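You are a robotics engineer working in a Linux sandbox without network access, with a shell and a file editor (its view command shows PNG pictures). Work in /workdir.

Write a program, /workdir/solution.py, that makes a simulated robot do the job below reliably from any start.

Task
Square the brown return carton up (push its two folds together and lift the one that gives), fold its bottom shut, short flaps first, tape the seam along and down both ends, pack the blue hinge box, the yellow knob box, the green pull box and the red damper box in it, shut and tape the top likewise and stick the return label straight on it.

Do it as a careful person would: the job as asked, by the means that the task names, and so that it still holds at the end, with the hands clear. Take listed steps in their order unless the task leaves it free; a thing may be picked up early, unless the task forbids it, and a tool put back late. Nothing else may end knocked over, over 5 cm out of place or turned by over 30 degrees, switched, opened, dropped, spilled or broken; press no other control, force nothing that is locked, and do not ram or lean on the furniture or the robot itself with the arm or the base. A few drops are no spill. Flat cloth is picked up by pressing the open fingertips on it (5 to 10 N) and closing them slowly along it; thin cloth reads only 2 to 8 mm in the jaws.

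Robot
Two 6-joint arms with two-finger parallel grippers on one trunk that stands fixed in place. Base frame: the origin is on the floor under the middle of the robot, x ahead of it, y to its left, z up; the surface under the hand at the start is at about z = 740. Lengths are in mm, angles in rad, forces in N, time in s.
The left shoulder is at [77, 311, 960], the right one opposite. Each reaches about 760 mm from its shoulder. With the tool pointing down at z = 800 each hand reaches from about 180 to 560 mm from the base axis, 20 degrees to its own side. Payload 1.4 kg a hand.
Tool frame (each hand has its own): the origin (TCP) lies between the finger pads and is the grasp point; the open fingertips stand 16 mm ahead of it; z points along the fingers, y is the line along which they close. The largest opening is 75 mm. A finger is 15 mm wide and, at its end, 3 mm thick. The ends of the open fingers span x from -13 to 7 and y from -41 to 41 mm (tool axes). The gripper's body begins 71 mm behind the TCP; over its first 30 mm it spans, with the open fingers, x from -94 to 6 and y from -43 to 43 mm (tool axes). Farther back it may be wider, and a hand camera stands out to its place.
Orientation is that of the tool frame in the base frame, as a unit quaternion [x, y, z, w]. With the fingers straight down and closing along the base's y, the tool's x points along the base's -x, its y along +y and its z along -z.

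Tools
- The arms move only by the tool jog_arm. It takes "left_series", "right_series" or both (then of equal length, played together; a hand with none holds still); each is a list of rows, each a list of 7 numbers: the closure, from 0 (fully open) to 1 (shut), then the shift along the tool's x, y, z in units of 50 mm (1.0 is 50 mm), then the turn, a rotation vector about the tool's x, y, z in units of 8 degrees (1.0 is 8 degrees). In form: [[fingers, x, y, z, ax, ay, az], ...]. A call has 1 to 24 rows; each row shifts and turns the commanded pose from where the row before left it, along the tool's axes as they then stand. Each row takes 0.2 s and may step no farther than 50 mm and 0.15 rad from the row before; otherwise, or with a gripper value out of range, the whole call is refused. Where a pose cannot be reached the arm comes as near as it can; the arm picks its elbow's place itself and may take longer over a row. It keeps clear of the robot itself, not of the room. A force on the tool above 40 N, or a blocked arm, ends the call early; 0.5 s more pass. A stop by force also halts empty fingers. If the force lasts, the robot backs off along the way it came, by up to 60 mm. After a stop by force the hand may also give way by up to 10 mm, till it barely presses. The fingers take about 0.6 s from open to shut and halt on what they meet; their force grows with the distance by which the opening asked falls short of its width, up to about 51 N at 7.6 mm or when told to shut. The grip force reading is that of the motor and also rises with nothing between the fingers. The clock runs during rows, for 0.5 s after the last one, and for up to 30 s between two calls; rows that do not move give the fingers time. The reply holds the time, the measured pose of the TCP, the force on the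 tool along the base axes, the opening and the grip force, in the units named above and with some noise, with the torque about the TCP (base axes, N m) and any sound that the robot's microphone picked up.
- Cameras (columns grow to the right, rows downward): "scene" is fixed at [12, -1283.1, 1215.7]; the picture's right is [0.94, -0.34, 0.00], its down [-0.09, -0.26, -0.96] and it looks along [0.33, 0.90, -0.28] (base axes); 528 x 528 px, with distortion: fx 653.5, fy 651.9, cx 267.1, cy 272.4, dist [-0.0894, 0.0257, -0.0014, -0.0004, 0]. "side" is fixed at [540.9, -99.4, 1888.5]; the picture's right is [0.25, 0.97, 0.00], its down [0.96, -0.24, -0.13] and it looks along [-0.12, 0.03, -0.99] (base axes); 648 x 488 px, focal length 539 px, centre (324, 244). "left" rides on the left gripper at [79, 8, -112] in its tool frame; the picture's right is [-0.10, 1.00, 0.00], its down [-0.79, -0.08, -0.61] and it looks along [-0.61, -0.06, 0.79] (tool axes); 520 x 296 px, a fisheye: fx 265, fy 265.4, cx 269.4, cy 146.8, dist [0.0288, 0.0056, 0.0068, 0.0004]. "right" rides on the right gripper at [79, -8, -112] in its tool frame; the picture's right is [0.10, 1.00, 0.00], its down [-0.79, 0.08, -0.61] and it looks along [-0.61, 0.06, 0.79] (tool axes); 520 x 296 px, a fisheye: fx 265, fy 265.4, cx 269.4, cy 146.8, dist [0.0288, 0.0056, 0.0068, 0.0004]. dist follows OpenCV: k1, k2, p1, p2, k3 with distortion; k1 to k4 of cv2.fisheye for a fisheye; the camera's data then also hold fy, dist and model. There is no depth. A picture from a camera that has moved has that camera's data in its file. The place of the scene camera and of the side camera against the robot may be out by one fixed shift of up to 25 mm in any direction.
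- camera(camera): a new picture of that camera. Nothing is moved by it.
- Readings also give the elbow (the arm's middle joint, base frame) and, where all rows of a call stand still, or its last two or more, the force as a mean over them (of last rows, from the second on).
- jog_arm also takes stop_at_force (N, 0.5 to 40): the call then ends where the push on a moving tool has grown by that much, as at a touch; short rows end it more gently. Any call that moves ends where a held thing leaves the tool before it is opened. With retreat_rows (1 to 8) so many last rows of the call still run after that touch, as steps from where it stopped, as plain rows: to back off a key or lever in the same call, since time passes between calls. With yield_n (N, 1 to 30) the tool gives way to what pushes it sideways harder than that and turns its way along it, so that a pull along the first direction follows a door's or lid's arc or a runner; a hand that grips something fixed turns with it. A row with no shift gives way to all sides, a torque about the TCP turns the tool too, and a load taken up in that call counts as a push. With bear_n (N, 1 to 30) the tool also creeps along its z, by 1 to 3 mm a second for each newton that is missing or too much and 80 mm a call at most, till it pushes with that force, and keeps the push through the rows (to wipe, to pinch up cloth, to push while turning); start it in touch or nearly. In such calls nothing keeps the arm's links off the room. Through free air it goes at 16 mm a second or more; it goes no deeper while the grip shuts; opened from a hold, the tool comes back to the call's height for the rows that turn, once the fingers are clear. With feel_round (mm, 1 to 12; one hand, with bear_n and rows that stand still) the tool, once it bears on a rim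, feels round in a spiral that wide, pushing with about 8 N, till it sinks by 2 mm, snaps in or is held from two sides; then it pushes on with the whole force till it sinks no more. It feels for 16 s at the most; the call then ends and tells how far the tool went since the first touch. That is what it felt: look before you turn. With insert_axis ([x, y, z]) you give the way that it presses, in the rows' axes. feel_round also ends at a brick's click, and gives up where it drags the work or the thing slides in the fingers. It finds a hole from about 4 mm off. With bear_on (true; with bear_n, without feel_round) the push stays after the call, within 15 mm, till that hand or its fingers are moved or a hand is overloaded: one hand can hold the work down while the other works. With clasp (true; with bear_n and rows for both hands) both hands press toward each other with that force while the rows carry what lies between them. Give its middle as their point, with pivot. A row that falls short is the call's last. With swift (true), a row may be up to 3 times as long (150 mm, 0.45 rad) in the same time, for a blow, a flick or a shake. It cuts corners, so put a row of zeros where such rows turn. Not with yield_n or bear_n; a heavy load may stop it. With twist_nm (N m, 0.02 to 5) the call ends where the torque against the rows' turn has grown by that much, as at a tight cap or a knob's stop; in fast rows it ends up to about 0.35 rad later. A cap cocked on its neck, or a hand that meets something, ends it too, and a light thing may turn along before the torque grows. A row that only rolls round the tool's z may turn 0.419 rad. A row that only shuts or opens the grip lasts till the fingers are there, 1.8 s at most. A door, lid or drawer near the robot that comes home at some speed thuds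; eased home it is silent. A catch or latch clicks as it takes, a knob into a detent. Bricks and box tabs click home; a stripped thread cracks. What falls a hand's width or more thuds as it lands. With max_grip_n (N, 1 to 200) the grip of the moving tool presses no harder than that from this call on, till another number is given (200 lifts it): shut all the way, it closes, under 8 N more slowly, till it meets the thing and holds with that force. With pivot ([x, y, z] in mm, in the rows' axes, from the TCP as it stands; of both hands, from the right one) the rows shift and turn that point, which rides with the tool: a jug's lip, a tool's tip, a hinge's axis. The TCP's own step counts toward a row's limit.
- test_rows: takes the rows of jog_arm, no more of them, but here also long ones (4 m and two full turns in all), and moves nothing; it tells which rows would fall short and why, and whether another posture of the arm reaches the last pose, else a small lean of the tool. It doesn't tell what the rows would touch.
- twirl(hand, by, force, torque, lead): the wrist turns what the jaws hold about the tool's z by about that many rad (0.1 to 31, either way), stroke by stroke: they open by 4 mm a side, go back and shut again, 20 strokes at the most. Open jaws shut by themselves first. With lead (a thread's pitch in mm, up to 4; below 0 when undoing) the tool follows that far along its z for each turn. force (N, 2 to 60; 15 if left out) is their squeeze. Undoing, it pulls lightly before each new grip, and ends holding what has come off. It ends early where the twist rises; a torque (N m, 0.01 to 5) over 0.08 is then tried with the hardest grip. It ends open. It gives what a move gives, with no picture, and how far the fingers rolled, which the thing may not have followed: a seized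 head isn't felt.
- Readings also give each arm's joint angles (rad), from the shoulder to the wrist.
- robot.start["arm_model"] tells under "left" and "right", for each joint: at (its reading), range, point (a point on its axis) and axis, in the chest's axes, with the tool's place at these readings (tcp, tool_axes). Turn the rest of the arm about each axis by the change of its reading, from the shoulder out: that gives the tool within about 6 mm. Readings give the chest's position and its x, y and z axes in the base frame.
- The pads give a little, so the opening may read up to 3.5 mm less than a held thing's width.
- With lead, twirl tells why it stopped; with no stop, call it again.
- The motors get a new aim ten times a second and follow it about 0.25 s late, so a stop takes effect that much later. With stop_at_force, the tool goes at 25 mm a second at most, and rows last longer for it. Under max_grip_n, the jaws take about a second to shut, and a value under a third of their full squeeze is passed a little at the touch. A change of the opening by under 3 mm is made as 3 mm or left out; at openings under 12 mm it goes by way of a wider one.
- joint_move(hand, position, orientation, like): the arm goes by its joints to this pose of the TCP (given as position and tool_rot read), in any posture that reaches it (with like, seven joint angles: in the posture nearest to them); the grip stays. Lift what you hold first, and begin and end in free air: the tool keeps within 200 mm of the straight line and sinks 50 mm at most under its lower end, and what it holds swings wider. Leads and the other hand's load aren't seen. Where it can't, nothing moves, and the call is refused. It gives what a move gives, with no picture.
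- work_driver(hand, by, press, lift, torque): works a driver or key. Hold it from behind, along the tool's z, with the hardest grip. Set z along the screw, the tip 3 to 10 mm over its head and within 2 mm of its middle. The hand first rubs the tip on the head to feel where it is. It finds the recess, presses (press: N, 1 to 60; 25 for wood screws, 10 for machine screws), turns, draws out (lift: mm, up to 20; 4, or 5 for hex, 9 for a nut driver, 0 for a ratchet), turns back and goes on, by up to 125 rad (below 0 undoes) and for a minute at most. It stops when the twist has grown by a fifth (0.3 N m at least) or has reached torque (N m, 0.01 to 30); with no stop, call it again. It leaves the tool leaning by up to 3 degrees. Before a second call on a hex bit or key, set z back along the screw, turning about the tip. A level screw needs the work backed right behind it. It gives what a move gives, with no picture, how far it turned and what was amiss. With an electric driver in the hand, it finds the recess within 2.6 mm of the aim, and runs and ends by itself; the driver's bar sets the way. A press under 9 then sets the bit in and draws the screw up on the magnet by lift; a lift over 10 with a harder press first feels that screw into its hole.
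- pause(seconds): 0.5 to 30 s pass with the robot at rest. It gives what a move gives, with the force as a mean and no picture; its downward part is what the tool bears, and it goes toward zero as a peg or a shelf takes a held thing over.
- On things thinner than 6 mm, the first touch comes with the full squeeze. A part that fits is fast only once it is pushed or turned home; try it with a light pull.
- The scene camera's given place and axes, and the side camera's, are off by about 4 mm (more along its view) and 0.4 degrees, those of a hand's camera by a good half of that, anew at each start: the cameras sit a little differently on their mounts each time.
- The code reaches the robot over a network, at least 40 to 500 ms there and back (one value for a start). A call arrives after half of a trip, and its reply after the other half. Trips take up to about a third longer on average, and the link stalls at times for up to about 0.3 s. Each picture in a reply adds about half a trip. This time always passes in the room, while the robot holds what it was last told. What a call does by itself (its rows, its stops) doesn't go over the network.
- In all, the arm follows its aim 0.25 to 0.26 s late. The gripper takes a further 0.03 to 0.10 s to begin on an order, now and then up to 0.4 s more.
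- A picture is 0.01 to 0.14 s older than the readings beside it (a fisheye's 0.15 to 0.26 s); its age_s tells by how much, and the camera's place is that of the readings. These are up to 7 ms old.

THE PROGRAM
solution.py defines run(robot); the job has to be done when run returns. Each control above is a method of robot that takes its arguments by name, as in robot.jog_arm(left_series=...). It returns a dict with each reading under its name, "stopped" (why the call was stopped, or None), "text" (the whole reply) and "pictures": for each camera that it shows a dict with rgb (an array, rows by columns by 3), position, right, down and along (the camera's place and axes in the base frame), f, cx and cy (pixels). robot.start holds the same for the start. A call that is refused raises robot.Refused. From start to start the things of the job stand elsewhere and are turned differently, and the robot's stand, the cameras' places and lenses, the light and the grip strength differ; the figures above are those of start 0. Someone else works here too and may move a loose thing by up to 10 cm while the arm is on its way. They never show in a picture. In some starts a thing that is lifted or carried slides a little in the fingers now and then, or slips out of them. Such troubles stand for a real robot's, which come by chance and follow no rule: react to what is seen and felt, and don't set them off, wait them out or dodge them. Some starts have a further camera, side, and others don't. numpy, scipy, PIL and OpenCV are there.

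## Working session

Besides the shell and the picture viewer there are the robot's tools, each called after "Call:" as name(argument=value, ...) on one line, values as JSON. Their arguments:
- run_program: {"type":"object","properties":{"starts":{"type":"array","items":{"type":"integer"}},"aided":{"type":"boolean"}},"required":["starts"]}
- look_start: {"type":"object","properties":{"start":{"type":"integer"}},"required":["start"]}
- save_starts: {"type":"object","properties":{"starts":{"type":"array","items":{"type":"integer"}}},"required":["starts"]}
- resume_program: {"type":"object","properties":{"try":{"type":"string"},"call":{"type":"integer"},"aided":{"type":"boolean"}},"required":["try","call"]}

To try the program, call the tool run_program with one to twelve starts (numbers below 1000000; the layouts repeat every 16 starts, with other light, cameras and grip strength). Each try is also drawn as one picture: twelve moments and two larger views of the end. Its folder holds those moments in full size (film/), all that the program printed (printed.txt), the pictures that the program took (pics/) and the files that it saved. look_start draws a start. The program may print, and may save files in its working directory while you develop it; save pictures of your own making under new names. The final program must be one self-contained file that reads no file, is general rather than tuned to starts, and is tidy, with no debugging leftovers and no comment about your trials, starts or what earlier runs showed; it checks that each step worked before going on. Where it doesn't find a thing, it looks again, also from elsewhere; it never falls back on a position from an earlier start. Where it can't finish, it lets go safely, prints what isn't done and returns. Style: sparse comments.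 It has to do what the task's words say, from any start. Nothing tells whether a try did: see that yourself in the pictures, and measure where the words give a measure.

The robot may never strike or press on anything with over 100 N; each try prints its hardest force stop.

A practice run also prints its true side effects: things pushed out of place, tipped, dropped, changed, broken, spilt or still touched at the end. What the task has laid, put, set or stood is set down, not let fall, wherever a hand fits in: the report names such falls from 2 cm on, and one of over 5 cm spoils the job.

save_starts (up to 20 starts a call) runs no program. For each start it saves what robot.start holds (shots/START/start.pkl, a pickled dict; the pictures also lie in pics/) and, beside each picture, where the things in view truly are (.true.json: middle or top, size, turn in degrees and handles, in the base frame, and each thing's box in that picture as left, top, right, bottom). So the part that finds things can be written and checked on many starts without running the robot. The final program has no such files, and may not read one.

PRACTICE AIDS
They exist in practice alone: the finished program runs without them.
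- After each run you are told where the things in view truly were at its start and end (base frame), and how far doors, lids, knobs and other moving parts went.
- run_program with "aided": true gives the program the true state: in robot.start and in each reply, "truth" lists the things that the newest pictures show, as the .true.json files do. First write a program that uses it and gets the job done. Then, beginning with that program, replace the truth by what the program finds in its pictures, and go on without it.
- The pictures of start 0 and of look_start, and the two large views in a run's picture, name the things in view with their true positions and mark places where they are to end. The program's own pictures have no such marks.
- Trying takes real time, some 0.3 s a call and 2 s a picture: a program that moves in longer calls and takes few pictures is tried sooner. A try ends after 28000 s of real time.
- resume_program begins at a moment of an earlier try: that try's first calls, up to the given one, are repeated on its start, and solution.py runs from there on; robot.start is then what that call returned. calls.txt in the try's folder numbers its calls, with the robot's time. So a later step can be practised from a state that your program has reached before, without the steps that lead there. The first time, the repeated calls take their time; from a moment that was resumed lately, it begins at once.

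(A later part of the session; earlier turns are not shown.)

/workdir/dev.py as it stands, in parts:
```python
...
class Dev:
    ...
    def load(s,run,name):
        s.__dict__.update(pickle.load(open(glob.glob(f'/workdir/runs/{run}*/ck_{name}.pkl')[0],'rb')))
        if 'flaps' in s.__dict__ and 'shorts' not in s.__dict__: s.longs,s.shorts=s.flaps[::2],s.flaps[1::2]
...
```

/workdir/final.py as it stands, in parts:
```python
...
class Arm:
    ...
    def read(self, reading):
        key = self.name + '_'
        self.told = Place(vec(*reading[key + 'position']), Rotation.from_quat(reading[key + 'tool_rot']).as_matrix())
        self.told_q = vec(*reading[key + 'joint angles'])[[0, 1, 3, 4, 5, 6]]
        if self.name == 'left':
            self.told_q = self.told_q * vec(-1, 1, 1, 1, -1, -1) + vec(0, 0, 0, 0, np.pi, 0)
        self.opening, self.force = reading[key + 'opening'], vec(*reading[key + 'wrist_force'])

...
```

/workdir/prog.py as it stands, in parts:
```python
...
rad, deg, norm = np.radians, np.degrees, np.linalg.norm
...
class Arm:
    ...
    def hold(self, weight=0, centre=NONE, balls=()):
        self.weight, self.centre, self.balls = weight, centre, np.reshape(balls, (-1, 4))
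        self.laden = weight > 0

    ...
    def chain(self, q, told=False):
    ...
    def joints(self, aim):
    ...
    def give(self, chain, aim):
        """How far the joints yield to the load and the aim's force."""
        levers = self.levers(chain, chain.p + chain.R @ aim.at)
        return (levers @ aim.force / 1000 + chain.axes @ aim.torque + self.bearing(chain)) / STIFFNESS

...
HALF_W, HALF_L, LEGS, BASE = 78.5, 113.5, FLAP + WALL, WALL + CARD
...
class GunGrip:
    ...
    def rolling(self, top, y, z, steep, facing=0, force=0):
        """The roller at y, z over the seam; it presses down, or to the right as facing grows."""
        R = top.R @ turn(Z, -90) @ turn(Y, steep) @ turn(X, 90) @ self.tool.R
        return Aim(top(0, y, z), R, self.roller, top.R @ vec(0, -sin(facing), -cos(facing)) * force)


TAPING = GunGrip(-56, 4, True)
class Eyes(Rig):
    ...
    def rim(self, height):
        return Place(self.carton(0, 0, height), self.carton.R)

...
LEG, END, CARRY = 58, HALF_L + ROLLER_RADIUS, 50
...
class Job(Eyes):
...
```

```bash
cd /workdir && grep -A22 "^\[103[0-9] " runs/142_start159/log.txt | head -40 | cut -c1-200 | sed 's/  */ /g'; echo; grep -h " under \[" runs/142_*/log.txt | cut -d']' -f2- | tr -s ' ' | sed 's/under//' | paste -s | cut -c1-1100; grep -H "\] hold \[" runs/142_*/log.txt | sed 's/runs.142_start//; s/.log.txt:[^]]*] hold//' | cut -d']' -f1 | tr -s ' ' | paste -s; grep -h "\] carry" runs/142_*/log.txt | awk '{print $4, ($5=="None")}' | sort | uniq -c
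```

```text
[1032 1880s] found gun hover [ 330 -409 -81] err [-1 -2 -1] q81
[1036 1886s] gun r [ 306 -354 762] miss [-3 0 0] [0 0 0] F [0 1 1] o 22
[1040 1896s] stopped in row 24 (right hand): the arm was blocked; the commanded pose is now the measured one
[1040 1896s] at r [ 7 -24 138 -17 89 -19] p [ 455 -269 1087] told [ 457 -264 1117] sent [ 453 -265 1199] F [ 0 0 -4] o 22
[1041 1896s] carton [512 -80 792] yaw -84 tilt 90 | bb 90 bt 52 fb 90 ft 53 lb 90 lt 88 lw 91 rb 90 rt 94 rw 91
[1043 1900s] stopped in row 8 (right hand): the arm was blocked; the commanded pose is now the measured one
[1043 1900s] at r [ 7 -25 138 -18 89 -19] p [ 455 -269 1091] told [ 457 -263 1120] sent [ 453 -266 1209] F [ 0 -1 -3] o 22
[1044 1900s] carton [512 -80 792] yaw -84 tilt 90 | bb 90 bt 52 fb 90 ft 53 lb 90 lt 88 lw 91 rb 90 rt 94 rw 91
[1046 1906s] stopped in row 13 (right hand): the arm was blocked; the commanded pose is now the measured one
[1046 1906s] at r [ 7 -25 138 -17 89 -19] p [ 455 -270 1092] told [ 457 -265 1121] sent [ 453 -268 1209] F [ 0 0 -4] o 22
[1047 1906s] carton [512 -80 792] yaw -84 tilt 90 | bb 90 bt 52 fb 90 ft 53 lb 90 lt 88 lw 91 rb 90 rt 94 rw 91
[1047 1906s] TROUBLE stopped in row 13 (right hand): the arm was blocked; the commanded pose is now the measured one ['<lambda>', 'tape', 'start_tape', 'handle', 'raise_gun', 'travel']
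[1080 1967s] shell [436 -87 7 -1 57 95 55 97] err [ 1 1 1 -1 4 7 3 3] q72
[1080 1967s] AGAIN stopped in row 13 (right hand): the arm was blocked; the commanded pose is now the measured one
[1080 1967s] tape spot [443 -85 740] 6.000000000000001 12 9
[1080 1967s] off [-7.1 -1. 0.8]
[1092 1984s] found gun [ 333 -420 -80] err [-2 1 0] q80 up [ 0 0 100] tilt 0
[1095 1991s] found gun hover [ 333 -419 -80] err [-2 2 0] q83
[1099 1996s] gun r [ 307 -369 762] miss [-1 1 0] [0 0 0] F [-1 -1 2] o 22
[1106 2009s] hub 8818 0.04
[1109 2018s] flattened l [423 -69 839] miss [12 -7 9] [-2 -2 0] F [-2 2 19] o 36
[1110 2018s] carton [512 -80 792] yaw -84 tilt 90 | bb 90 bt 90 fb 90 ft 90 lb 90 lt 90 lw 91 rb 90 rt 94 rw 91 | red tape gun [ 458 -306 1081] -83.0 90
[1117 2027s] roller [ -3 -131 -60] [-128 -58 80 -90 0] [0.7 0.1 0.7] [0. 0. 0.]
[1118 2032s] heard: rip, rip

  [2 1 0] 0.65	  [1 0 0] 0.75	  [-1 -1 -1] 0.91	  [ 0 -2 0] 0.82	  [ 3 10 1] 0.79	  [1 1 0] 0.66	  [-1 -1 -1] 0.9	  [-1 1 -1] 0.89	  [ 3 16 0] 0.41	  [ 1 -1 0] 0.65	  [ 0 -2 0] 0.88	  [-1 -4 0] 0.84	  [ 2 -1 0] 0.65	  [1 0 0] 0.73	  [-1 -2 -1] 0.86	  [-1 -1 -1] 0.82	  [2 1 0] 0.65	  [2 0 0] 0.66	  [ 1 -3 0] 0.92	  [ 0 -3 0] 0.89	  [ 1 2 -1] 0.61	  [2 3 0] 0.71	  [ 1 -2 -1] 0.76	  [-1 6 -2] 0.79	  [ 3 26 0] 0.56	  [2 1 0] 0.55	  [ 0 -3 -1] 0.9	  [-1 -1 -1] 0.87	  [ 1 -3 0] 0.37	  [-1 0 0] 0.64	  [-1 -4 0] 0.89	  [ 0 -3 0] 0.8	  [1 0 0] 0.56	  [3 1 0] 0.65	  [ 0 -2 -1] 0.91	  [ 0 -1 -1] 0.86	  [1 0 0] 0.61	  [3 1 0] 0.67	  [-1 -3 0] 0.92	  [ 0 -1 -1] 0.91	  [2 0 0] 0.47	  [2 1 0] 0.69	  [ 0 0 -1] 0.92	  [-1 0 -1] 0.91	  [ 2 6 -1] 0.73	  [2 1 0] 0.66	  [-2 0 -1] 0.89	  [ 0 0 -1] 0.89
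149 [18. 10. 0.	149 [18. 10. 0.	150 [18. 10. 0.	150 [18. 10. 0.	151 [18. 10. 0.	151 [18. 10. 0.	152 [18. 10. 0.	152 [18. 10. 0.	153 [18. 10. 0.	153 [18. 10. 0.	154 [18. 10. 0.	154 [18. 10. 0.	155 [18. 10. 0.	155 [18. 10. 0.	156 [18. 10. 0.	156 [18. 10. 0.	157 [18. 10. 0.	157 [18. 10. 0.	158 [18. 10. 0.	158 [18. 10. 0.	159 [ 7. 30. 0.	159 [18. 10. 0.	160 [12. 20. 0.	160 [18. 10. 0.
      5 120 0
     19 50 0
      5 50 1
```

```bash
cd /workdir && grep -H -A1 "arm was blocked" runs/{107,114,118,122,133,136,142}_*/log.txt 2>/dev/null | grep " at " | cut -c1-200 | sed 's/runs\///; s/\/log.txt//; s/  */ /g'; cat > t60.py <<'EOF'
from dev import *
for d in sorted(glob.glob('runs/142_*')):
    s=Job.__new__(Job); s.__dict__.update(pickle.load(open(d+'/ck_long2.pkl','rb'))); r=s.right; r.hold(*TAPING.load); out=[]
    for h in (LEGS,BASE):
        top=s.rim(h)
        for row in ((-220,200-h,70),(-220,170-h,70),(-END-25,-LEG+30,80),(-END,18,80),(20,12,55),(END+90,30,55)):
            a=TAPING.rolling(top,*row); q=r.joints(a); c=r.chain(q); g=r.give(c,a)
            out.append('%2.0f/%4.1f'%(norm(r.chain(q+g).p-c.p),deg(np.abs(g).max())))
    print(d[-3:],*out)
EOF
python3 t60.py
```

```text
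142_start159-[1040 1896s] at r [ 7 -24 138 -17 89 -19] p [ 455 -269 1087] told [ 457 -264 1117] sent [ 453 -265 1199] F [ 0 0 -4] o 22
142_start159-[1043 1900s] at r [ 7 -25 138 -18 89 -19] p [ 455 -269 1091] told [ 457 -263 1120] sent [ 453 -266 1209] F [ 0 -1 -3] o 22
142_start159-[1046 1906s] at r [ 7 -25 138 -17 89 -19] p [ 455 -270 1092] told [ 457 -265 1121] sent [ 453 -268 1209] F [ 0 0 -4] o 22
149 56/ 7.1 55/ 7.1 54/ 7.0 53/ 6.8 35/ 4.1 37/ 2.9 56/ 7.1 55/ 7.1 51/ 7.0 52/ 6.8 33/ 4.1 36/ 2.9
150 55/ 7.0 55/ 7.0 53/ 6.9 53/ 6.7 34/ 4.0 38/ 2.9 55/ 7.0 55/ 7.0 50/ 6.9 51/ 6.7 33/ 4.0 37/ 2.9
151 56/ 7.0 55/ 7.0 54/ 6.9 53/ 6.8 36/ 4.1 39/ 3.0 56/ 7.0 55/ 7.0 51/ 6.9 52/ 6.8 34/ 4.1 38/ 3.0
152 55/ 7.0 55/ 7.0 53/ 6.9 53/ 6.8 34/ 4.0 37/ 2.8 55/ 7.0 55/ 7.0 50/ 6.9 51/ 6.8 32/ 4.0 36/ 2.8
153 56/ 7.0 55/ 7.0 54/ 6.9 54/ 6.8 36/ 4.1 39/ 3.0 56/ 7.0 55/ 7.0 51/ 6.9 52/ 6.8 35/ 4.1 39/ 3.0
154 56/ 7.1 56/ 7.1 54/ 7.0 54/ 6.9 36/ 4.2 38/ 3.0 56/ 7.1 56/ 7.1 51/ 7.0 52/ 6.9 34/ 4.2 37/ 3.0
155 55/ 7.0 54/ 7.0 53/ 6.9 52/ 6.7 34/ 3.9 38/ 2.8 55/ 7.0 54/ 7.0 50/ 6.9 51/ 6.7 33/ 3.9 37/ 2.8
156 55/ 7.0 54/ 7.0 53/ 6.9 52/ 6.7 34/ 3.9 37/ 2.8 55/ 7.0 54/ 7.0 50/ 6.9 50/ 6.7 32/ 3.9 36/ 2.8
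157 55/ 7.0 55/ 7.0 53/ 6.9 52/ 6.7 35/ 3.9 38/ 2.9 55/ 7.0 55/ 7.0 50/ 6.9 51/ 6.7 33/ 3.9 37/ 2.9
158 56/ 7.1 55/ 7.1 54/ 7.0 54/ 6.8 36/ 4.2 38/ 3.0 56/ 7.1 55/ 7.1 51/ 7.0 52/ 6.8 34/ 4.1 37/ 3.0
159 55/ 7.0 55/ 7.0 53/ 6.9 52/ 6.7 33/ 3.9 37/ 2.8 55/ 7.0 55/ 7.0 50/ 6.9 51/ 6.7 32/ 3.9 36/ 2.8
160 55/ 7.1 55/ 7.1 53/ 6.9 53/ 6.8 33/ 3.9 36/ 2.8 55/ 7.1 55/ 7.1 50/ 6.9 51/ 6.8 32/ 3.9 36/ 2.8
```

```bash
cd /workdir && diff final_135.py final.py | grep '^>' | cut -c3- | sed -n 1,200p | grep -n '"""\|#' ; python3 -c "
import ast,sys
src=open('final.py').read(); t=ast.parse(src)
names={n.id for n in ast.walk(t) if isinstance(n,ast.Name) and isinstance(n.ctx,ast.Load)}|{n.attr for n in ast.walk(t) if isinstance(n,ast.Attribute)}
print([n.name for n in ast.walk(t) if isinstance(n,(ast.FunctionDef,ast.ClassDef)) and n.name not in names])
print(len(src.split(chr(10))))"; grep -n "open(\|pickle\|truth\|print(" final.py; cmp final.py solution.py && cp final.py final_143.py
```

```text
2:        """The arm's own balls where the robot takes them to be: at the motors' pose, which leads the true one."""
7:# A thing's shape in its own frame, that frame's height, how it shows on a map and at its edges, and how it lies.
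13:        """The thing's place near one of the starts, and how well it fits."""
20:        """The thing's place, given that it has hardly strayed farther than that. A gun may lie upside down or stand on edge."""
23:                found.append((spot, 1.3 * quality))  # its side plate hides part of the outline
31:        """Checks in the hands' present pictures that the thing lies where it was found."""
34:        """A place that is in doubt is trusted once the thing has been found there a second time."""
43:        """Checks in a view from above, with block masked, that the open carton stands where it was found."""
54:        """Takes the gun that stands on edge by its roll, slides it to where there is room and leans it onto its side plate."""
101:        """Carries the lifted gun level and as low over the table as it can, and lays it down."""
['__call__', '__init__', '__init__', '__init__', '__init__', '__init__']
2348
2336:                print(f'Stopped: {trouble}. Not done: {", ".join(step[0] for step in steps[i:])}.')
2343:        print('The carton is packed, taped and labelled.')
```

Call:
run_program(starts=[161,162,163,164,165,166,167,168,169,170,171,172])

```text
start 161: the program ran to its end; ended at 1578 s after 974 calls; force stops 0; side effects: none; picture: runs/143_start161/film.png
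truly, at the start (base frame, mm): brown return carton middle [509.0, 154.0, 742.0], turned -93.0 degrees; blue hinge box middle [502.0, 345.0, 759.0], turned 64.0 degrees; brown return carton inside top [464.0, 156.0, 818.0], turned -93.0 degrees; yellow knob box middle [750.0, 413.0, 759.0], turned 97.0 degrees; green pull box middle [523.0, 512.0, 755.0], turned -48.0 degrees; red damper box middle [682.0, 186.0, 754.0], turned 134.0 degrees; return label middle [572.0, -398.0, 815.0], turned -61.0 degrees; brown return carton back bottom flap middle [413.0, 9.0, 751.0], turned to 0.0 degrees (shut 90.0, open 0.0); brown return carton right bottom flap middle [416.0, -27.0, 744.0], turned to -0.0 degrees (shut 90.0, open 0.0); brown return carton front bottom flap middle [420.0, 158.0, 742.0], turned to 0.0 degrees (shut 90.0, open 0.0); brown return carton back wall middle [502.0, 5.0, 751.0], turned to 178.0 degrees (shut 90.0, open 0.0); brown return carton left bottom flap middle [425.0, 193.0, 748.0], turned to 0.0 degrees (shut 90.0, open 0.0); brown return carton left wall middle [510.0, 189.0, 748.0], turned to 2.0 degrees (shut 90.0, open 0.0); brown return carton back top flap middle [591.0, 1.0, 751.0], turned to 0.0 degrees (shut 90.0, open 0.0); red tape gun middle [567.0, -196.0, 769.0], turned 2.0 degrees; brown return carton front top flap middle [597.0, 150.0, 742.0], turned to 0.0 degrees (shut 90.0, open 0.0)
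truly, at the end (base frame, mm): brown return carton middle [362.0, -112.0, 866.0], turned -86.0 degrees; blue hinge box middle [502.0, 345.0, 759.0], turned 64.0 degrees; brown return carton inside top [439.0, -106.0, 911.0], turned -86.0 degrees; yellow knob box middle [750.0, 413.0, 759.0], turned 97.0 degrees; green pull box middle [523.0, 512.0, 755.0], turned -48.0 degrees; red damper box middle [682.0, 186.0, 754.0], turned 134.0 degrees; return label middle [572.0, -398.0, 815.0], turned -61.0 degrees; red tape gun middle [355.0, -401.0, 769.0], turned -81.0 degrees; brown return carton right wall middle [446.0, -216.0, 866.0], turned to 91.6 degrees (shut 90.0, open 0.0); brown return carton right bottom flap middle [443.0, -178.0, 911.0], turned to 93.8 degrees (shut 90.0, open 0.0); brown return carton right top flap middle [446.0, -216.0, 782.0], turned to 0.0 degrees (shut 90.0, open 0.0); brown return carton front bottom flap middle [400.0, -109.0, 917.0], turned to 90.2 degrees (shut 90.0, open 0.0); label feeder middle [595.0, -386.0, 777.0], turned -61.0 degrees; brown return carton front top flap middle [362.0, -112.0, 778.0], turned to -0.9 degrees (shut 90.0, open 0.0); brown return carton back bottom flap middle [477.0, -99.0, 917.0], turned to 90.5 degrees (shut 90.0, open 0.0)
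truly, parts that move: brown return carton back bottom flap turns from 90 (shut) to 0 (open) degrees: 0 at the start, -10.6 to 90.6 on the way, 90.5 at the end; brown return carton right bottom flap turns from 90 (shut) to 0 (open) degrees: -0 at the start, -0.1 to 154.5 on the way, 93.8 at the end; brown return carton front bottom flap turns from 90 (shut) to 0 (open) degrees: 0 at the start, -0.9 to 90.6 on the way, 90.2 at the end; brown return carton back wall turns from 90 (shut) to 0 (open) degrees: 178 at the start, 45.1 to 178 on the way, 88.4 at the end; brown return carton left bottom flap turns from 90 (shut) to 0 (open) degrees: 0 at the start, 0 to 154.4 on the way, 95.5 at the end; brown return carton left wall turns from 90 (shut) to 0 (open) degrees: 2 at the start, 2 to 134.9 on the way, 91.6 at the end; brown return carton back top flap turns from 90 (shut) to 0 (open) degrees: 0 at the start, -0.1 to 4.5 on the way, 1.5 at the end; brown return carton front top flap turns from 90 (shut) to 0 (open) degrees: 0 at the start, -1.5 to 7.5 on the way, -0.9 at the end
Stopped: the result does not hold. Not done: tape the bottom, lay the boxes ready, tip the carton over, stand it on its bottom, pack the blue box, pack the yellow box, pack the green box, pack the red box, fold the top short flaps, fold the top long flaps, tape the top, slide the carton aside, put the tape gun back, stick the label on, take the hands away.

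start 162: the program ran to its end; ended at 1079 s after 570 calls; force stops 0; side effects: none; picture: runs/143_start162/film.png
truly, at the start (base frame, mm): brown return carton middle [481.0, 154.0, 742.0], turned -81.0 degrees; blue hinge box middle [693.0, 468.0, 759.0], turned -124.0 degrees; brown return carton inside top [437.0, 148.0, 818.0], turned -81.0 degrees; yellow knob box middle [566.0, 566.0, 759.0], turned 174.0 degrees; green pull box middle [677.0, 343.0, 755.0], turned -7.0 degrees; red damper box middle [432.0, 487.0, 754.0], turned 161.0 degrees; return label middle [706.0, -369.0, 815.0], turned -103.0 degrees; brown return carton back bottom flap middle [416.0, -7.0, 751.0], turned to 0.0 degrees (shut 90.0, open 0.0); brown return carton right bottom flap middle [425.0, -41.0, 744.0], turned to -0.0 degrees (shut 90.0, open 0.0); brown return carton front bottom flap middle [393.0, 141.0, 742.0], turned to 0.0 degrees (shut 90.0, open 0.0); brown return carton left bottom flap middle [391.0, 176.0, 748.0], turned to 0.0 degrees (shut 90.0, open 0.0); brown return carton back wall middle [503.0, 6.0, 751.0], turned to 178.0 degrees (shut 90.0, open 0.0); brown return carton right wall middle [509.0, -29.0, 744.0], turned to 2.0 degrees (shut 90.0, open 0.0); brown return carton left wall middle [475.0, 189.0, 748.0], turned to 2.0 degrees (shut 90.0, open 0.0); brown return carton back top flap middle [591.0, 20.0, 751.0], turned to 0.0 degrees (shut 90.0, open 0.0); brown return carton right top flap middle [593.0, -16.0, 744.0], turned to -0.0 degrees (shut 90.0, open 0.0)
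truly, at the end (base frame, mm): blue hinge box middle [693.0, 468.0, 759.0], turned -124.0 degrees; yellow knob box middle [566.0, 566.0, 759.0], turned 174.0 degrees; green pull box middle [677.0, 343.0, 755.0], turned -7.0 degrees; red damper box middle [432.0, 487.0, 754.0], turned 161.0 degrees; return label middle [706.0, -369.0, 815.0], turned -103.0 degrees
truly, parts that move: brown return carton back bottom flap turns from 90 (shut) to 0 (open) degrees: 0 at the start, -8.9 to 2 on the way, 0.2 at the end; brown return carton right bottom flap turns from 90 (shut) to 0 (open) degrees: -0 at the start, -0.3 to 4.9 on the way, 0.2 at the end; brown return carton front bottom flap turns from 90 (shut) to 0 (open) degrees: 0 at the start, -8.9 to 1.4 on the way, 1.4 at the end; brown return carton left bottom flap turns from 90 (shut) to 0 (open) degrees: 0 at the start, -0.8 to 9 on the way, -0.8 at the end; brown return carton back wall turns from 90 (shut) to 0 (open) degrees: 178 at the start, 47.3 to 178 on the way, 178 at the end; brown return carton right wall turns from 90 (shut) to 0 (open) degrees: 2 at the start, 2 to 132.7 on the way, 2.7 at the end; brown return carton left wall turns from 90 (shut) to 0 (open) degrees: 2 at the start, 2 to 132.7 on the way, 2 at the end; brown return carton back top flap turns from 90 (shut) to 0 (open) degrees: 0 at the start, -2 to 0.3 on the way, -0.2 at the end
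Stopped: the carton is not to be seen. Not done: fold the bottom short flaps, fold the bottom long flaps, tape the bottom, lay the boxes ready, tip the carton over, stand it on its bottom, pack the blue box, pack the yellow box, pack the green box, pack the red box, fold the top short flaps, fold the top long flaps, tape the top, slide the carton aside, put the tape gun back, stick the label on, take the hands away.

start 163: the program ran to its end; ended at 2378 s after 1268 calls; force stops 0; side effects: none; picture: runs/143_start163/film.png
truly, at the start (base frame, mm): brown return carton middle [490.0, 210.0, 742.0], turned -90.0 degrees; blue hinge box middle [374.0, 375.0, 759.0], turned 23.0 degrees; brown return carton inside top [445.0, 210.0, 818.0], turned -90.0 degrees; yellow knob box middle [459.0, 564.0, 759.0], turned 80.0 degrees; green pull box middle [540.0, 372.0, 755.0], turned -173.0 degrees; red damper box middle [612.0, 566.0, 754.0], turned 46.0 degrees; return label middle [575.0, -305.0, 815.0], turned -90.0 degrees; brown return carton back bottom flap middle [401.0, 60.0, 751.0], turned to 0.0 degrees (shut 90.0, open 0.0); brown return carton back wall middle [490.0, 60.0, 751.0], turned to 178.0 degrees (shut 90.0, open 0.0); brown return carton left bottom flap middle [405.0, 245.0, 748.0], turned to 0.0 degrees (shut 90.0, open 0.0); brown return carton front bottom flap middle [401.0, 210.0, 742.0], turned to 0.0 degrees (shut 90.0, open 0.0); brown return carton left wall middle [490.0, 245.0, 748.0], turned to 2.0 degrees (shut 90.0, open 0.0); red tape gun middle [524.0, -156.0, 769.0], turned 10.0 degrees; brown return carton back top flap middle [579.0, 60.0, 751.0], turned to 0.0 degrees (shut 90.0, open 0.0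); brown return carton left top flap middle [575.0, 245.0, 748.0], turned to 0.0 degrees (shut 90.0, open 0.0); brown return carton front top flap middle [579.0, 210.0, 742.0], turned to 0.0 degrees (shut 90.0, open 0.0)
truly, at the end (base frame, mm): brown return carton middle [516.0, 80.0, 792.0], turned -89.0 degrees; blue hinge box middle [472.0, 93.0, 766.0], turned -88.0 degrees; brown return carton inside top [439.0, 78.0, 748.0], turned -89.0 degrees; yellow knob box middle [487.0, 95.0, 804.0], turned -90.0 degrees; green pull box middle [406.0, 88.0, 762.0], turned 91.0 degrees; red damper box middle [408.0, 94.0, 791.0], turned -89.0 degrees; return label middle [406.0, 77.0, 845.0], turned 0.0 degrees; brown return carton left wall middle [437.0, 192.0, 792.0], turned to 91.1 degrees (shut 90.0, open 0.0); brown return carton left top flap middle [437.0, 154.0, 839.0], turned to 89.9 degrees (shut 90.0, open 0.0); label feeder middle [601.0, -305.0, 777.0], turned -90.0 degrees; brown return carton left bottom flap middle [437.0, 154.0, 745.0], turned to 89.7 degrees (shut 90.0, open 0.0); brown return carton back top flap middle [401.0, 81.0, 843.0], turned to 90.2 degrees (shut 90.0, open 0.0); brown return carton back wall middle [362.0, 80.0, 792.0], turned to 88.9 degrees (shut 90.0, open 0.0); brown return carton front top flap middle [478.0, 79.0, 843.0], turned to 90.2 degrees (shut 90.0, open 0.0)
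truly, parts that move: brown return carton back bottom flap turns from 90 (shut) to 0 (open) degrees: 0 at the start, -9 to 90.5 on the way, 90 at the end; brown return carton back wall turns from 90 (shut) to 0 (open) degrees: 178 at the start, 45.1 to 178 on the way, 88.9 at the end; brown return carton left bottom flap turns from 90 (shut) to 0 (open) degrees: 0 at the start, 0 to 154.6 on the way, 89.7 at the end; brown return carton front bottom flap turns from 90 (shut) to 0 (open) degrees: 0 at the start, -1.1 to 90.7 on the way, 90 at the end; brown return carton left wall turns from 90 (shut) to 0 (open) degrees: 2 at the start, 2 to 134.9 on the way, 91.1 at the end; brown return carton back top flap turns from 90 (shut) to 0 (open) degrees: 0 at the start, -1 to 90.4 on the way, 90.2 at the end; brown return carton left top flap turns from 90 (shut) to 0 (open) degrees: 0 at the start, -2.1 to 101.1 on the way, 89.9 at the end; brown return carton front top flap turns from 90 (shut) to 0 (open) degrees: 0 at the start, -8.8 to 90.4 on the way, 90.2 at the end
The carton is packed, taped and labelled.

start 164: the program ran to its end; ended at 2514 s after 1497 calls; force stops 2, the hardest at 43 N; side effects: none; picture: runs/143_start164/film.png
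truly, at the start (base frame, mm): brown return carton middle [378.0, 206.0, 742.0], turned -94.0 degrees; blue hinge box middle [480.0, 389.0, 759.0], turned -168.0 degrees; brown return carton inside top [334.0, 209.0, 818.0], turned -94.0 degrees; yellow knob box middle [427.0, 554.0, 759.0], turned 103.0 degrees; green pull box middle [358.0, 419.0, 755.0], turned -71.0 degrees; red damper box middle [560.0, 535.0, 754.0], turned -128.0 degrees; return label middle [431.0, -327.0, 815.0], turned -81.0 degrees; brown return carton back bottom flap middle [280.0, 62.0, 751.0], turned to 0.0 degrees (shut 90.0, open 0.0); brown return carton back wall middle [369.0, 56.0, 751.0], turned to 178.0 degrees (shut 90.0, open 0.0); brown return carton front bottom flap middle [290.0, 212.0, 742.0], turned to 0.0 degrees (shut 90.0, open 0.0); brown return carton back top flap middle [457.0, 51.0, 751.0], turned to 0.0 degrees (shut 90.0, open 0.0); brown return carton left bottom flap middle [296.0, 247.0, 748.0], turned to 0.0 degrees (shut 90.0, open 0.0); brown return carton left wall middle [381.0, 241.0, 748.0], turned to 2.0 degrees (shut 90.0, open 0.0); brown return carton front top flap middle [467.0, 200.0, 742.0], turned to 0.0 degrees (shut 90.0, open 0.0); red tape gun middle [481.0, -124.0, 769.0], turned 8.0 degrees; brown return carton left top flap middle [465.0, 235.0, 748.0], turned to 0.0 degrees (shut 90.0, open 0.0)
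truly, at the end (base frame, mm): brown return carton middle [519.0, 119.0, 792.0], turned -89.0 degrees; brown return carton inside top [442.0, 119.0, 748.0], turned -89.0 degrees; yellow knob box middle [491.0, 140.0, 804.0], turned -89.0 degrees; green pull box middle [410.0, 135.0, 762.0], turned 91.0 degrees; red damper box middle [409.0, 134.0, 791.0], turned 91.0 degrees; return label middle [408.0, 119.0, 845.0], turned -1.0 degrees; label feeder middle [456.0, -323.0, 777.0], turned -81.0 degrees; brown return carton left wall middle [440.0, 232.0, 792.0], turned to 91.0 degrees (shut 90.0, open 0.0); brown return carton left top flap middle [440.0, 194.0, 839.0], turned to 89.9 degrees (shut 90.0, open 0.0); brown return carton back top flap middle [403.0, 121.0, 843.0], turned to 90.2 degrees (shut 90.0, open 0.0); brown return carton left bottom flap middle [440.0, 194.0, 745.0], turned to 89.7 degrees (shut 90.0, open 0.0); brown return carton back wall middle [365.0, 120.0, 792.0], turned to 89.0 degrees (shut 90.0, open 0.0); brown return carton front top flap middle [480.0, 119.0, 843.0], turned to 90.2 degrees (shut 90.0, open 0.0); brown return carton back bottom flap middle [403.0, 121.0, 742.0], turned to 90.0 degrees (shut 90.0, open 0.0)
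truly, parts that move: brown return carton back bottom flap turns from 90 (shut) to 0 (open) degrees: 0 at the start, -9.3 to 90.6 on the way, 90 at the end; brown return carton back wall turns from 90 (shut) to 0 (open) degrees: 178 at the start, 46.2 to 178 on the way, 89 at the end; brown return carton front bottom flap turns from 90 (shut) to 0 (open) degrees: 0 at the start, -1.2 to 90.6 on the way, 90 at the end; brown return carton back top flap turns from 90 (shut) to 0 (open) degrees: 0 at the start, -1.2 to 90.4 on the way, 90.2 at the end; brown return carton left bottom flap turns from 90 (shut) to 0 (open) degrees: 0 at the start, 0 to 154.3 on the way, 89.7 at the end; brown return carton left wall turns from 90 (shut) to 0 (open) degrees: 2 at the start, 2 to 133.8 on the way, 91 at the end; brown return carton front top flap turns from 90 (shut) to 0 (open) degrees: 0 at the start, -8.8 to 90.4 on the way, 90.2 at the end; brown return carton left top flap turns from 90 (shut) to 0 (open) degrees: 0 at the start, -3.6 to 101 on the way, 89.9 at the end
The carton is packed, taped and labelled.

start 165: the program ran to its end; ended at 2366 s after 1215 calls; force stops 0; side effects: none; picture: runs/143_start165/film.png
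truly, at the start (base frame, mm): brown return carton middle [468.0, 136.0, 742.0], turned -88.0 degrees; blue hinge box middle [472.0, 442.0, 759.0], turned 97.0 degrees; brown return carton inside top [423.0, 134.0, 818.0], turned -88.0 degrees; yellow knob box middle [338.0, 335.0, 759.0], turned 26.0 degrees; green pull box middle [653.0, 244.0, 755.0], turned 67.0 degrees; red damper box middle [328.0, 497.0, 754.0], turned -33.0 degrees; return label middle [412.0, -404.0, 815.0], turned -74.0 degrees; brown return carton back bottom flap middle [384.0, -17.0, 751.0], turned to 0.0 degrees (shut 90.0, open 0.0); brown return carton right bottom flap middle [389.0, -52.0, 744.0], turned to -0.0 degrees (shut 90.0, open 0.0); brown return carton front bottom flap middle [379.0, 133.0, 742.0], turned to 0.0 degrees (shut 90.0, open 0.0); brown return carton left bottom flap middle [382.0, 168.0, 748.0], turned to 0.0 degrees (shut 90.0, open 0.0); brown return carton back wall middle [473.0, -14.0, 751.0], turned to 178.0 degrees (shut 90.0, open 0.0); brown return carton right wall middle [474.0, -49.0, 744.0], turned to 2.0 degrees (shut 90.0, open 0.0); brown return carton left wall middle [467.0, 171.0, 748.0], turned to 2.0 degrees (shut 90.0, open 0.0); brown return carton back top flap middle [562.0, -11.0, 751.0], turned to 0.0 degrees (shut 90.0, open 0.0); brown return carton front top flap middle [557.0, 139.0, 742.0], turned to 0.0 degrees (shut 90.0, open 0.0)
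truly, at the end (base frame, mm): brown return carton middle [504.0, 22.0, 792.0], turned -89.0 degrees; blue hinge box middle [459.0, 35.0, 765.0], turned -89.0 degrees; yellow knob box middle [471.0, 34.0, 803.0], turned -88.0 degrees; green pull box middle [393.0, 34.0, 762.0], turned -89.0 degrees; red damper box middle [395.0, 37.0, 791.0], turned 91.0 degrees; return label middle [393.0, 23.0, 845.0], turned 0.0 degrees; label feeder middle [437.0, -397.0, 777.0], turned -74.0 degrees; brown return carton left wall middle [424.0, 133.0, 792.0], turned to 89.9 degrees (shut 90.0, open 0.0); brown return carton left top flap middle [425.0, 95.0, 839.0], turned to 89.9 degrees (shut 90.0, open 0.0); red tape gun middle [518.0, -200.0, 769.0], turned 5.0 degrees; brown return carton right wall middle [429.0, -91.0, 792.0], turned to 89.9 degrees (shut 90.0, open 0.0)
truly, parts that move: brown return carton back bottom flap turns from 90 (shut) to 0 (open) degrees: 0 at the start, -11 to 90.7 on the way, 90 at the end; brown return carton right bottom flap turns from 90 (shut) to 0 (open) degrees: -0 at the start, -0 to 153.7 on the way, 89.7 at the end; brown return carton front bottom flap turns from 90 (shut) to 0 (open) degrees: 0 at the start, -1 to 90.7 on the way, 90 at the end; brown return carton left bottom flap turns from 90 (shut) to 0 (open) degrees: 0 at the start, 0 to 154.1 on the way, 89.7 at the end; brown return carton back wall turns from 90 (shut) to 0 (open) degrees: 178 at the start, 46 to 178 on the way, 90.1 at the end; brown return carton right wall turns from 90 (shut) to 0 (open) degrees: 2 at the start, 2 to 134 on the way, 89.9 at the end; brown return carton left wall turns from 90 (shut) to 0 (open) degrees: 2 at the start, 2 to 134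 on the way, 89.9 at the end; brown return carton back top flap turns from 90 (shut) to 0 (open) degrees: 0 at the start, -1.5 to 90.5 on the way, 90.2 at the end
The carton is packed, taped and labelled.

start 166: the program ran to its end; ended at 2154 s after 1289 calls; force stops 0; side effects: none; picture: runs/143_start166/film.png
truly, at the start (base frame, mm): blue hinge box middle [695.0, 253.0, 759.0], turned -84.0 degrees; brown return carton inside top [377.0, 264.0, 818.0], turned -86.0 degrees; yellow knob box middle [387.0, 462.0, 759.0], turned 8.0 degrees; green pull box middle [488.0, 476.0, 755.0], turned 85.0 degrees; red damper box middle [632.0, 503.0, 754.0], turned 7.0 degrees; return label middle [472.0, -346.0, 815.0], turned -71.0 degrees; brown return carton right bottom flap middle [350.0, 76.0, 744.0], turned to -0.0 degrees (shut 90.0, open 0.0); brown return carton back bottom flap middle [344.0, 111.0, 751.0], turned to 0.0 degrees (shut 90.0, open 0.0); brown return carton left bottom flap middle [334.0, 296.0, 748.0], turned to 0.0 degrees (shut 90.0, open 0.0); brown return carton left wall middle [419.0, 302.0, 748.0], turned to 2.0 degrees (shut 90.0, open 0.0); brown return carton front bottom flap middle [333.0, 261.0, 742.0], turned to 0.0 degrees (shut 90.0, open 0.0); brown return carton right wall middle [435.0, 82.0, 744.0], turned to 2.0 degrees (shut 90.0, open 0.0); brown return carton back wall middle [432.0, 118.0, 751.0], turned to 178.0 degrees (shut 90.0, open 0.0); brown return carton left top flap middle [503.0, 308.0, 748.0], turned to 0.0 degrees (shut 90.0, open 0.0); brown return carton front top flap middle [510.0, 274.0, 742.0], turned to 0.0 degrees (shut 90.0, open 0.0); brown return carton right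 top flap middle [520.0, 89.0, 744.0], turned to -0.0 degrees (shut 90.0, open 0.0)
truly, at the end (base frame, mm): brown return carton middle [508.0, 121.0, 792.0], turned -89.0 degrees; blue hinge box middle [465.0, 135.0, 765.0], turned 90.0 degrees; yellow knob box middle [471.0, 133.0, 803.0], turned -91.0 degrees; green pull box middle [397.0, 135.0, 762.0], turned -88.0 degrees; red damper box middle [401.0, 138.0, 791.0], turned -90.0 degrees; return label middle [397.0, 119.0, 845.0], turned 0.0 degrees; label feeder middle [496.0, -337.0, 777.0], turned -71.0 degrees; brown return carton left wall middle [430.0, 233.0, 792.0], turned to 90.6 degrees (shut 90.0, open 0.0); brown return carton left top flap middle [430.0, 195.0, 839.0], turned to 89.9 degrees (shut 90.0, open 0.0); brown return carton back top flap middle [393.0, 122.0, 843.0], turned to 90.2 degrees (shut 90.0, open 0.0); brown return carton left bottom flap middle [430.0, 195.0, 745.0], turned to 89.7 degrees (shut 90.0, open 0.0); brown return carton back wall middle [354.0, 121.0, 792.0], turned to 89.4 degrees (shut 90.0, open 0.0); brown return carton front top flap middle [470.0, 121.0, 843.0], turned to 90.2 degrees (shut 90.0, open 0.0); brown return carton back bottom flap middle [393.0, 122.0, 742.0], turned to 90.0 degrees (shut 90.0, open 0.0)
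truly, parts that move: brown return carton right bottom flap turns from 90 (shut) to 0 (open) degrees: -0 at the start, -0 to 154.3 on the way, 89.7 at the end; brown return carton back bottom flap turns from 90 (shut) to 0 (open) degrees: 0 at the start, -9.6 to 90.6 on the way, 90 at the end; brown return carton left bottom flap turns from 90 (shut) to 0 (open) degrees: 0 at the start, 0 to 154.5 on the way, 89.7 at the end; brown return carton left wall turns from 90 (shut) to 0 (open) degrees: 2 at the start, 2 to 133.6 on the way, 90.6 at the end; brown return carton front bottom flap turns from 90 (shut) to 0 (open) degrees: 0 at the start, -0.8 to 90.7 on the way, 90 at the end; brown return carton right wall turns from 90 (shut) to 0 (open) degrees: 2 at the start, 2 to 133.6 on the way, 90.6 at the end; brown return carton back wall turns from 90 (shut) to 0 (open) degrees: 178 at the start, 46.4 to 178 on the way, 89.4 at the end; brown return carton left top flap turns from 90 (shut) to 0 (open) degrees: 0 at the start, -3 to 100.9 on the way, 89.9 at the end
The carton is packed, taped and labelled.

start 167: the program ran to its end; ended at 2318 s after 1426 calls; force stops 0; side effects: none; picture: runs/143_start167/film.png
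truly, at the start (base frame, mm): brown return carton middle [379.0, 83.0, 742.0], turned -79.0 degrees; blue hinge box middle [249.0, 327.0, 759.0], turned -96.0 degrees; brown return carton inside top [335.0, 74.0, 818.0], turned -79.0 degrees; yellow knob box middle [352.0, 354.0, 759.0], turned -150.0 degrees; green pull box middle [617.0, 332.0, 755.0], turned 133.0 degrees; red damper box middle [488.0, 337.0, 754.0], turned -85.0 degrees; return label middle [504.0, -416.0, 815.0], turned -109.0 degrees; brown return carton left wall middle [372.0, 117.0, 748.0], turned to 2.0 degrees (shut 90.0, open 0.0); brown return carton left bottom flap middle [288.0, 101.0, 748.0], turned to 0.0 degrees (shut 90.0, open 0.0); brown return carton left top flap middle [455.0, 134.0, 748.0], turned to 0.0 degrees (shut 90.0, open 0.0); label feeder middle [528.0, -425.0, 777.0], turned -109.0 degrees; brown return carton front bottom flap middle [291.0, 66.0, 742.0], turned to 0.0 degrees (shut 90.0, open 0.0); brown return carton front top flap middle [466.0, 100.0, 742.0], turned to 0.0 degrees (shut 90.0, open 0.0); red tape gun middle [501.0, -260.0, 769.0], turned 6.0 degrees; brown return carton right bottom flap middle [331.0, -115.0, 744.0], turned to -0.0 degrees (shut 90.0, open 0.0); brown return carton back bottom flap middle [320.0, -81.0, 751.0], turned to 0.0 degrees (shut 90.0, open 0.0)
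truly, at the end (base frame, mm): brown return carton middle [517.0, -20.0, 792.0], turned -91.0 degrees; blue hinge box middle [477.0, -7.0, 766.0], turned 89.0 degrees; brown return carton inside top [440.0, -18.0, 748.0], turned -91.0 degrees; yellow knob box middle [484.0, -5.0, 804.0], turned 88.0 degrees; green pull box middle [407.0, -4.0, 762.0], turned 89.0 degrees; red damper box middle [409.0, -3.0, 791.0], turned 88.0 degrees; return label middle [409.0, -21.0, 845.0], turned -2.0 degrees; label feeder middle [528.0, -425.0, 777.0], turned -109.0 degrees; red tape gun middle [503.0, -259.0, 769.0], turned 6.0 degrees; brown return carton right wall middle [438.0, -132.0, 792.0], turned to 88.6 degrees (shut 90.0, open 0.0); brown return carton right top flap middle [438.0, -94.0, 837.0], turned to 94.0 degrees (shut 90.0, open 0.0); brown return carton left wall middle [443.0, 92.0, 792.0], turned to 88.6 degrees (shut 90.0, open 0.0)
truly, parts that move: brown return carton left wall turns from 90 (shut) to 0 (open) degrees: 2 at the start, 2 to 133.5 on the way, 88.6 at the end; brown return carton left bottom flap turns from 90 (shut) to 0 (open) degrees: 0 at the start, 0 to 154 on the way, 89.7 at the end; brown return carton left top flap turns from 90 (shut) to 0 (open) degrees: 0 at the start, -3.6 to 100.9 on the way, 89.9 at the end; brown return carton front bottom flap turns from 90 (shut) to 0 (open) degrees: 0 at the start, -0.8 to 90.8 on the way, 90 at the end; brown return carton front top flap turns from 90 (shut) to 0 (open) degrees: 0 at the start, -8.4 to 90.4 on the way, 90.2 at the end; brown return carton right bottom flap turns from 90 (shut) to 0 (open) degrees: -0 at the start, -0.1 to 153.4 on the way, 89.7 at the end; brown return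 carton back bottom flap turns from 90 (shut) to 0 (open) degrees: 0 at the start, -10.6 to 90.7 on the way, 90 at the end; brown return carton back wall turns from 90 (shut) to 0 (open) degrees: 178 at the start, 46.5 to 178 on the way, 91.4 at the end
The carton is packed, taped and labelled.

start 168: the program ran to its end; ended at 2268 s after 1282 calls; force stops 0; side effects: none; picture: runs/143_start168/film.png
truly, at the start (base frame, mm): brown return carton middle [334.0, 90.0, 742.0], turned -95.0 degrees; blue hinge box middle [233.0, 290.0, 759.0], turned 31.0 degrees; brown return carton inside top [289.0, 93.0, 818.0], turned -95.0 degrees; yellow knob box middle [366.0, 355.0, 759.0], turned 124.0 degrees; green pull box middle [541.0, 288.0, 755.0], turned 21.0 degrees; red damper box middle [639.0, 393.0, 754.0], turned -53.0 degrees; return label middle [466.0, -446.0, 815.0], turned -100.0 degrees; brown return carton back bottom flap middle [233.0, -52.0, 751.0], turned to 0.0 degrees (shut 90.0, open 0.0); brown return carton back wall middle [321.0, -60.0, 751.0], turned to 178.0 degrees (shut 90.0, open 0.0); brown return carton front bottom flap middle [245.0, 97.0, 742.0], turned to 0.0 degrees (shut 90.0, open 0.0); brown return carton left bottom flap middle [252.0, 132.0, 748.0], turned to 0.0 degrees (shut 90.0, open 0.0); brown return carton back top flap middle [410.0, -67.0, 751.0], turned to 0.0 degrees (shut 90.0, open 0.0); brown return carton left wall middle [337.0, 125.0, 748.0], turned to 2.0 degrees (shut 90.0, open 0.0); brown return carton front top flap middle [422.0, 82.0, 742.0], turned to 0.0 degrees (shut 90.0, open 0.0); brown return carton left top flap middle [421.0, 117.0, 748.0], turned to 0.0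 degrees (shut 90.0, open 0.0); red tape gun middle [411.0, -288.0, 769.0], turned -2.0 degrees
truly, at the end (base frame, mm): brown return carton middle [503.0, -23.0, 792.0], turned -90.0 degrees; blue hinge box middle [459.0, -8.0, 766.0], turned -91.0 degrees; green pull box middle [394.0, -9.0, 762.0], turned -90.0 degrees; red damper box middle [396.0, -7.0, 791.0], turned -90.0 degrees; return label middle [393.0, -17.0, 845.0], turned -3.0 degrees; label feeder middle [492.0, -450.0, 777.0], turned -100.0 degrees; red tape gun middle [402.0, -287.0, 769.0], turned -3.0 degrees; brown return carton right wall middle [425.0, -131.0, 792.0], turned to 91.9 degrees (shut 90.0, open 0.0); brown return carton right top flap middle [427.0, -93.0, 837.0], turned to 93.7 degrees (shut 90.0, open 0.0); brown return carton left wall middle [427.0, 92.0, 792.0], turned to 91.9 degrees (shut 90.0, open 0.0)
truly, parts that move: brown return carton back bottom flap turns from 90 (shut) to 0 (open) degrees: 0 at the start, -10.3 to 90.5 on the way, 90 at the end; brown return carton back wall turns from 90 (shut) to 0 (open) degrees: 178 at the start, 45 to 178 on the way, 88.1 at the end; brown return carton front bottom flap turns from 90 (shut) to 0 (open) degrees: 0 at the start, -1.2 to 90.5 on the way, 90 at the end; brown return carton left bottom flap turns from 90 (shut) to 0 (open) degrees: 0 at the start, 0 to 154.2 on the way, 89.7 at the end; brown return carton back top flap turns from 90 (shut) to 0 (open) degrees: 0 at the start, -0.2 to 90.4 on the way, 90.2 at the end; brown return carton left wall turns from 90 (shut) to 0 (open) degrees: 2 at the start, 2 to 135 on the way, 91.9 at the end; brown return carton front top flap turns from 90 (shut) to 0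 (open) degrees: 0 at the start, -10 to 90.4 on the way, 90.2 at the end; brown return carton left top flap turns from 90 (shut) to 0 (open) degrees: 0 at the start, -3.4 to 101 on the way, 89.9 at the end
The carton is packed, taped and labelled.

start 169: the program ran to its end; ended at 2449 s after 1262 calls; force stops 0; side effects: none; picture: runs/143_start169/film.png
truly, at the start (base frame, mm): brown return carton middle [465.0, 133.0, 742.0], turned -2.0 degrees; blue hinge box middle [600.0, 519.0, 759.0], turned -106.0 degrees; brown return carton inside top [464.0, 88.0, 818.0], turned -2.0 degrees; yellow knob box middle [451.0, 505.0, 759.0], turned 176.0 degrees; green pull box middle [532.0, 364.0, 755.0], turned -153.0 degrees; red damper box middle [316.0, 469.0, 754.0], turned -67.0 degrees; return label middle [445.0, -322.0, 815.0], turned -108.0 degrees; label feeder middle [470.0, -330.0, 777.0], turned -108.0 degrees; red tape gun middle [539.0, -117.0, 769.0], turned 12.0 degrees
truly, at the end (base frame, mm): brown return carton middle [510.0, 82.0, 792.0], turned -99.0 degrees; blue hinge box middle [470.0, 102.0, 766.0], turned 80.0 degrees; brown return carton inside top [434.0, 94.0, 748.0], turned -99.0 degrees; yellow knob box middle [482.0, 102.0, 804.0], turned 78.0 degrees; green pull box middle [401.0, 112.0, 762.0], turned 82.0 degrees; red damper box middle [408.0, 113.0, 791.0], turned 81.0 degrees; return label middle [403.0, 102.0, 845.0], turned -9.0 degrees; label feeder middle [470.0, -330.0, 777.0], turned -108.0 degrees; brown return carton left wall middle [452.0, 207.0, 792.0], turned to 92.0 degrees (shut 90.0, open 0.0); brown return carton left top flap middle [445.0, 170.0, 839.0], turned to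 89.9 degrees (shut 90.0, open 0.0); brown return carton back top flap middle [397.0, 106.0, 843.0], turned to 90.2 degrees (shut 90.0, open 0.0); brown return carton back wall middle [359.0, 112.0, 792.0], turned to 88.0 degrees (shut 90.0, open 0.0); brown return carton left bottom flap middle [445.0, 170.0, 745.0], turned to 89.7 degrees (shut 90.0, open 0.0); brown return carton front top flap middle [472.0, 88.0, 843.0], turned to 90.2 degrees (shut 90.0, open 0.0); brown return carton back bottom flap middle [397.0, 106.0, 742.0], turned to 90.0 degrees (shut 90.0, open 0.0)
truly, parts that move: brown return carton left top flap turns from 90 (shut) to 0 (open) degrees: 0 at the start, -2.2 to 101 on the way, 89.9 at the end; brown return carton front top flap turns from 90 (shut) to 0 (open) degrees: 0 at the start, -5.6 to 90.4 on the way, 90.2 at the end; brown return carton left wall turns from 90 (shut) to 0 (open) degrees: 2 at the start, 2 to 134 on the way, 92 at the end; brown return carton back top flap turns from 90 (shut) to 0 (open) degrees: 0 at the start, -0.4 to 90.4 on the way, 90.2 at the end; brown return carton right top flap turns from 90 (shut) to 0 (open) degrees: -0 at the start, -0.1 to 154 on the way, 93.6 at the end; brown return carton back wall turns from 90 (shut) to 0 (open) degrees: 178 at the start, 46 to 178 on the way, 88 at the end; brown return carton left bottom flap turns from 90 (shut) to 0 (open) degrees: 0 at the start, 0 to 154.4 on the way, 89.7 at the end; brown return carton front bottom flap turns from 90 (shut) to 0 (open) degrees: 0 at the start, -1.1 to 90.6 on the way, 90 at the end
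The carton is packed, taped and labelled.

start 170: the program ran to its end; ended at 2511 s after 1216 calls; force stops 0; side effects: none; picture: runs/143_start170/film.png
truly, at the start (base frame, mm): brown return carton middle [416.0, 11.0, 742.0], turned -95.0 degrees; blue hinge box middle [383.0, 306.0, 759.0], turned 113.0 degrees; brown return carton inside top [371.0, 15.0, 818.0], turned -95.0 degrees; yellow knob box middle [424.0, 434.0, 759.0], turned 30.0 degrees; green pull box middle [517.0, 305.0, 755.0], turned 124.0 degrees; red damper box middle [265.0, 289.0, 754.0], turned 118.0 degrees; return label middle [461.0, -487.0, 815.0], turned -78.0 degrees; label feeder middle [486.0, -481.0, 777.0], turned -78.0 degrees; red tape gun middle [470.0, -325.0, 769.0], turned 0.0 degrees; brown return carton right bottom flap middle [314.0, -165.0, 744.0], turned to -0.0 degrees (shut 90.0, open 0.0); brown return carton right wall middle [399.0, -173.0, 744.0], turned to 2.0 degrees (shut 90.0, open 0.0); brown return carton back bottom flap middle [314.0, -130.0, 751.0], turned to 0.0 degrees (shut 90.0, open 0.0); brown return carton back wall middle [402.0, -138.0, 751.0], turned to 178.0 degrees (shut 90.0, open 0.0); brown return carton back top flap middle [491.0, -146.0, 751.0], turned to 0.0 degrees (shut 90.0, open 0.0)
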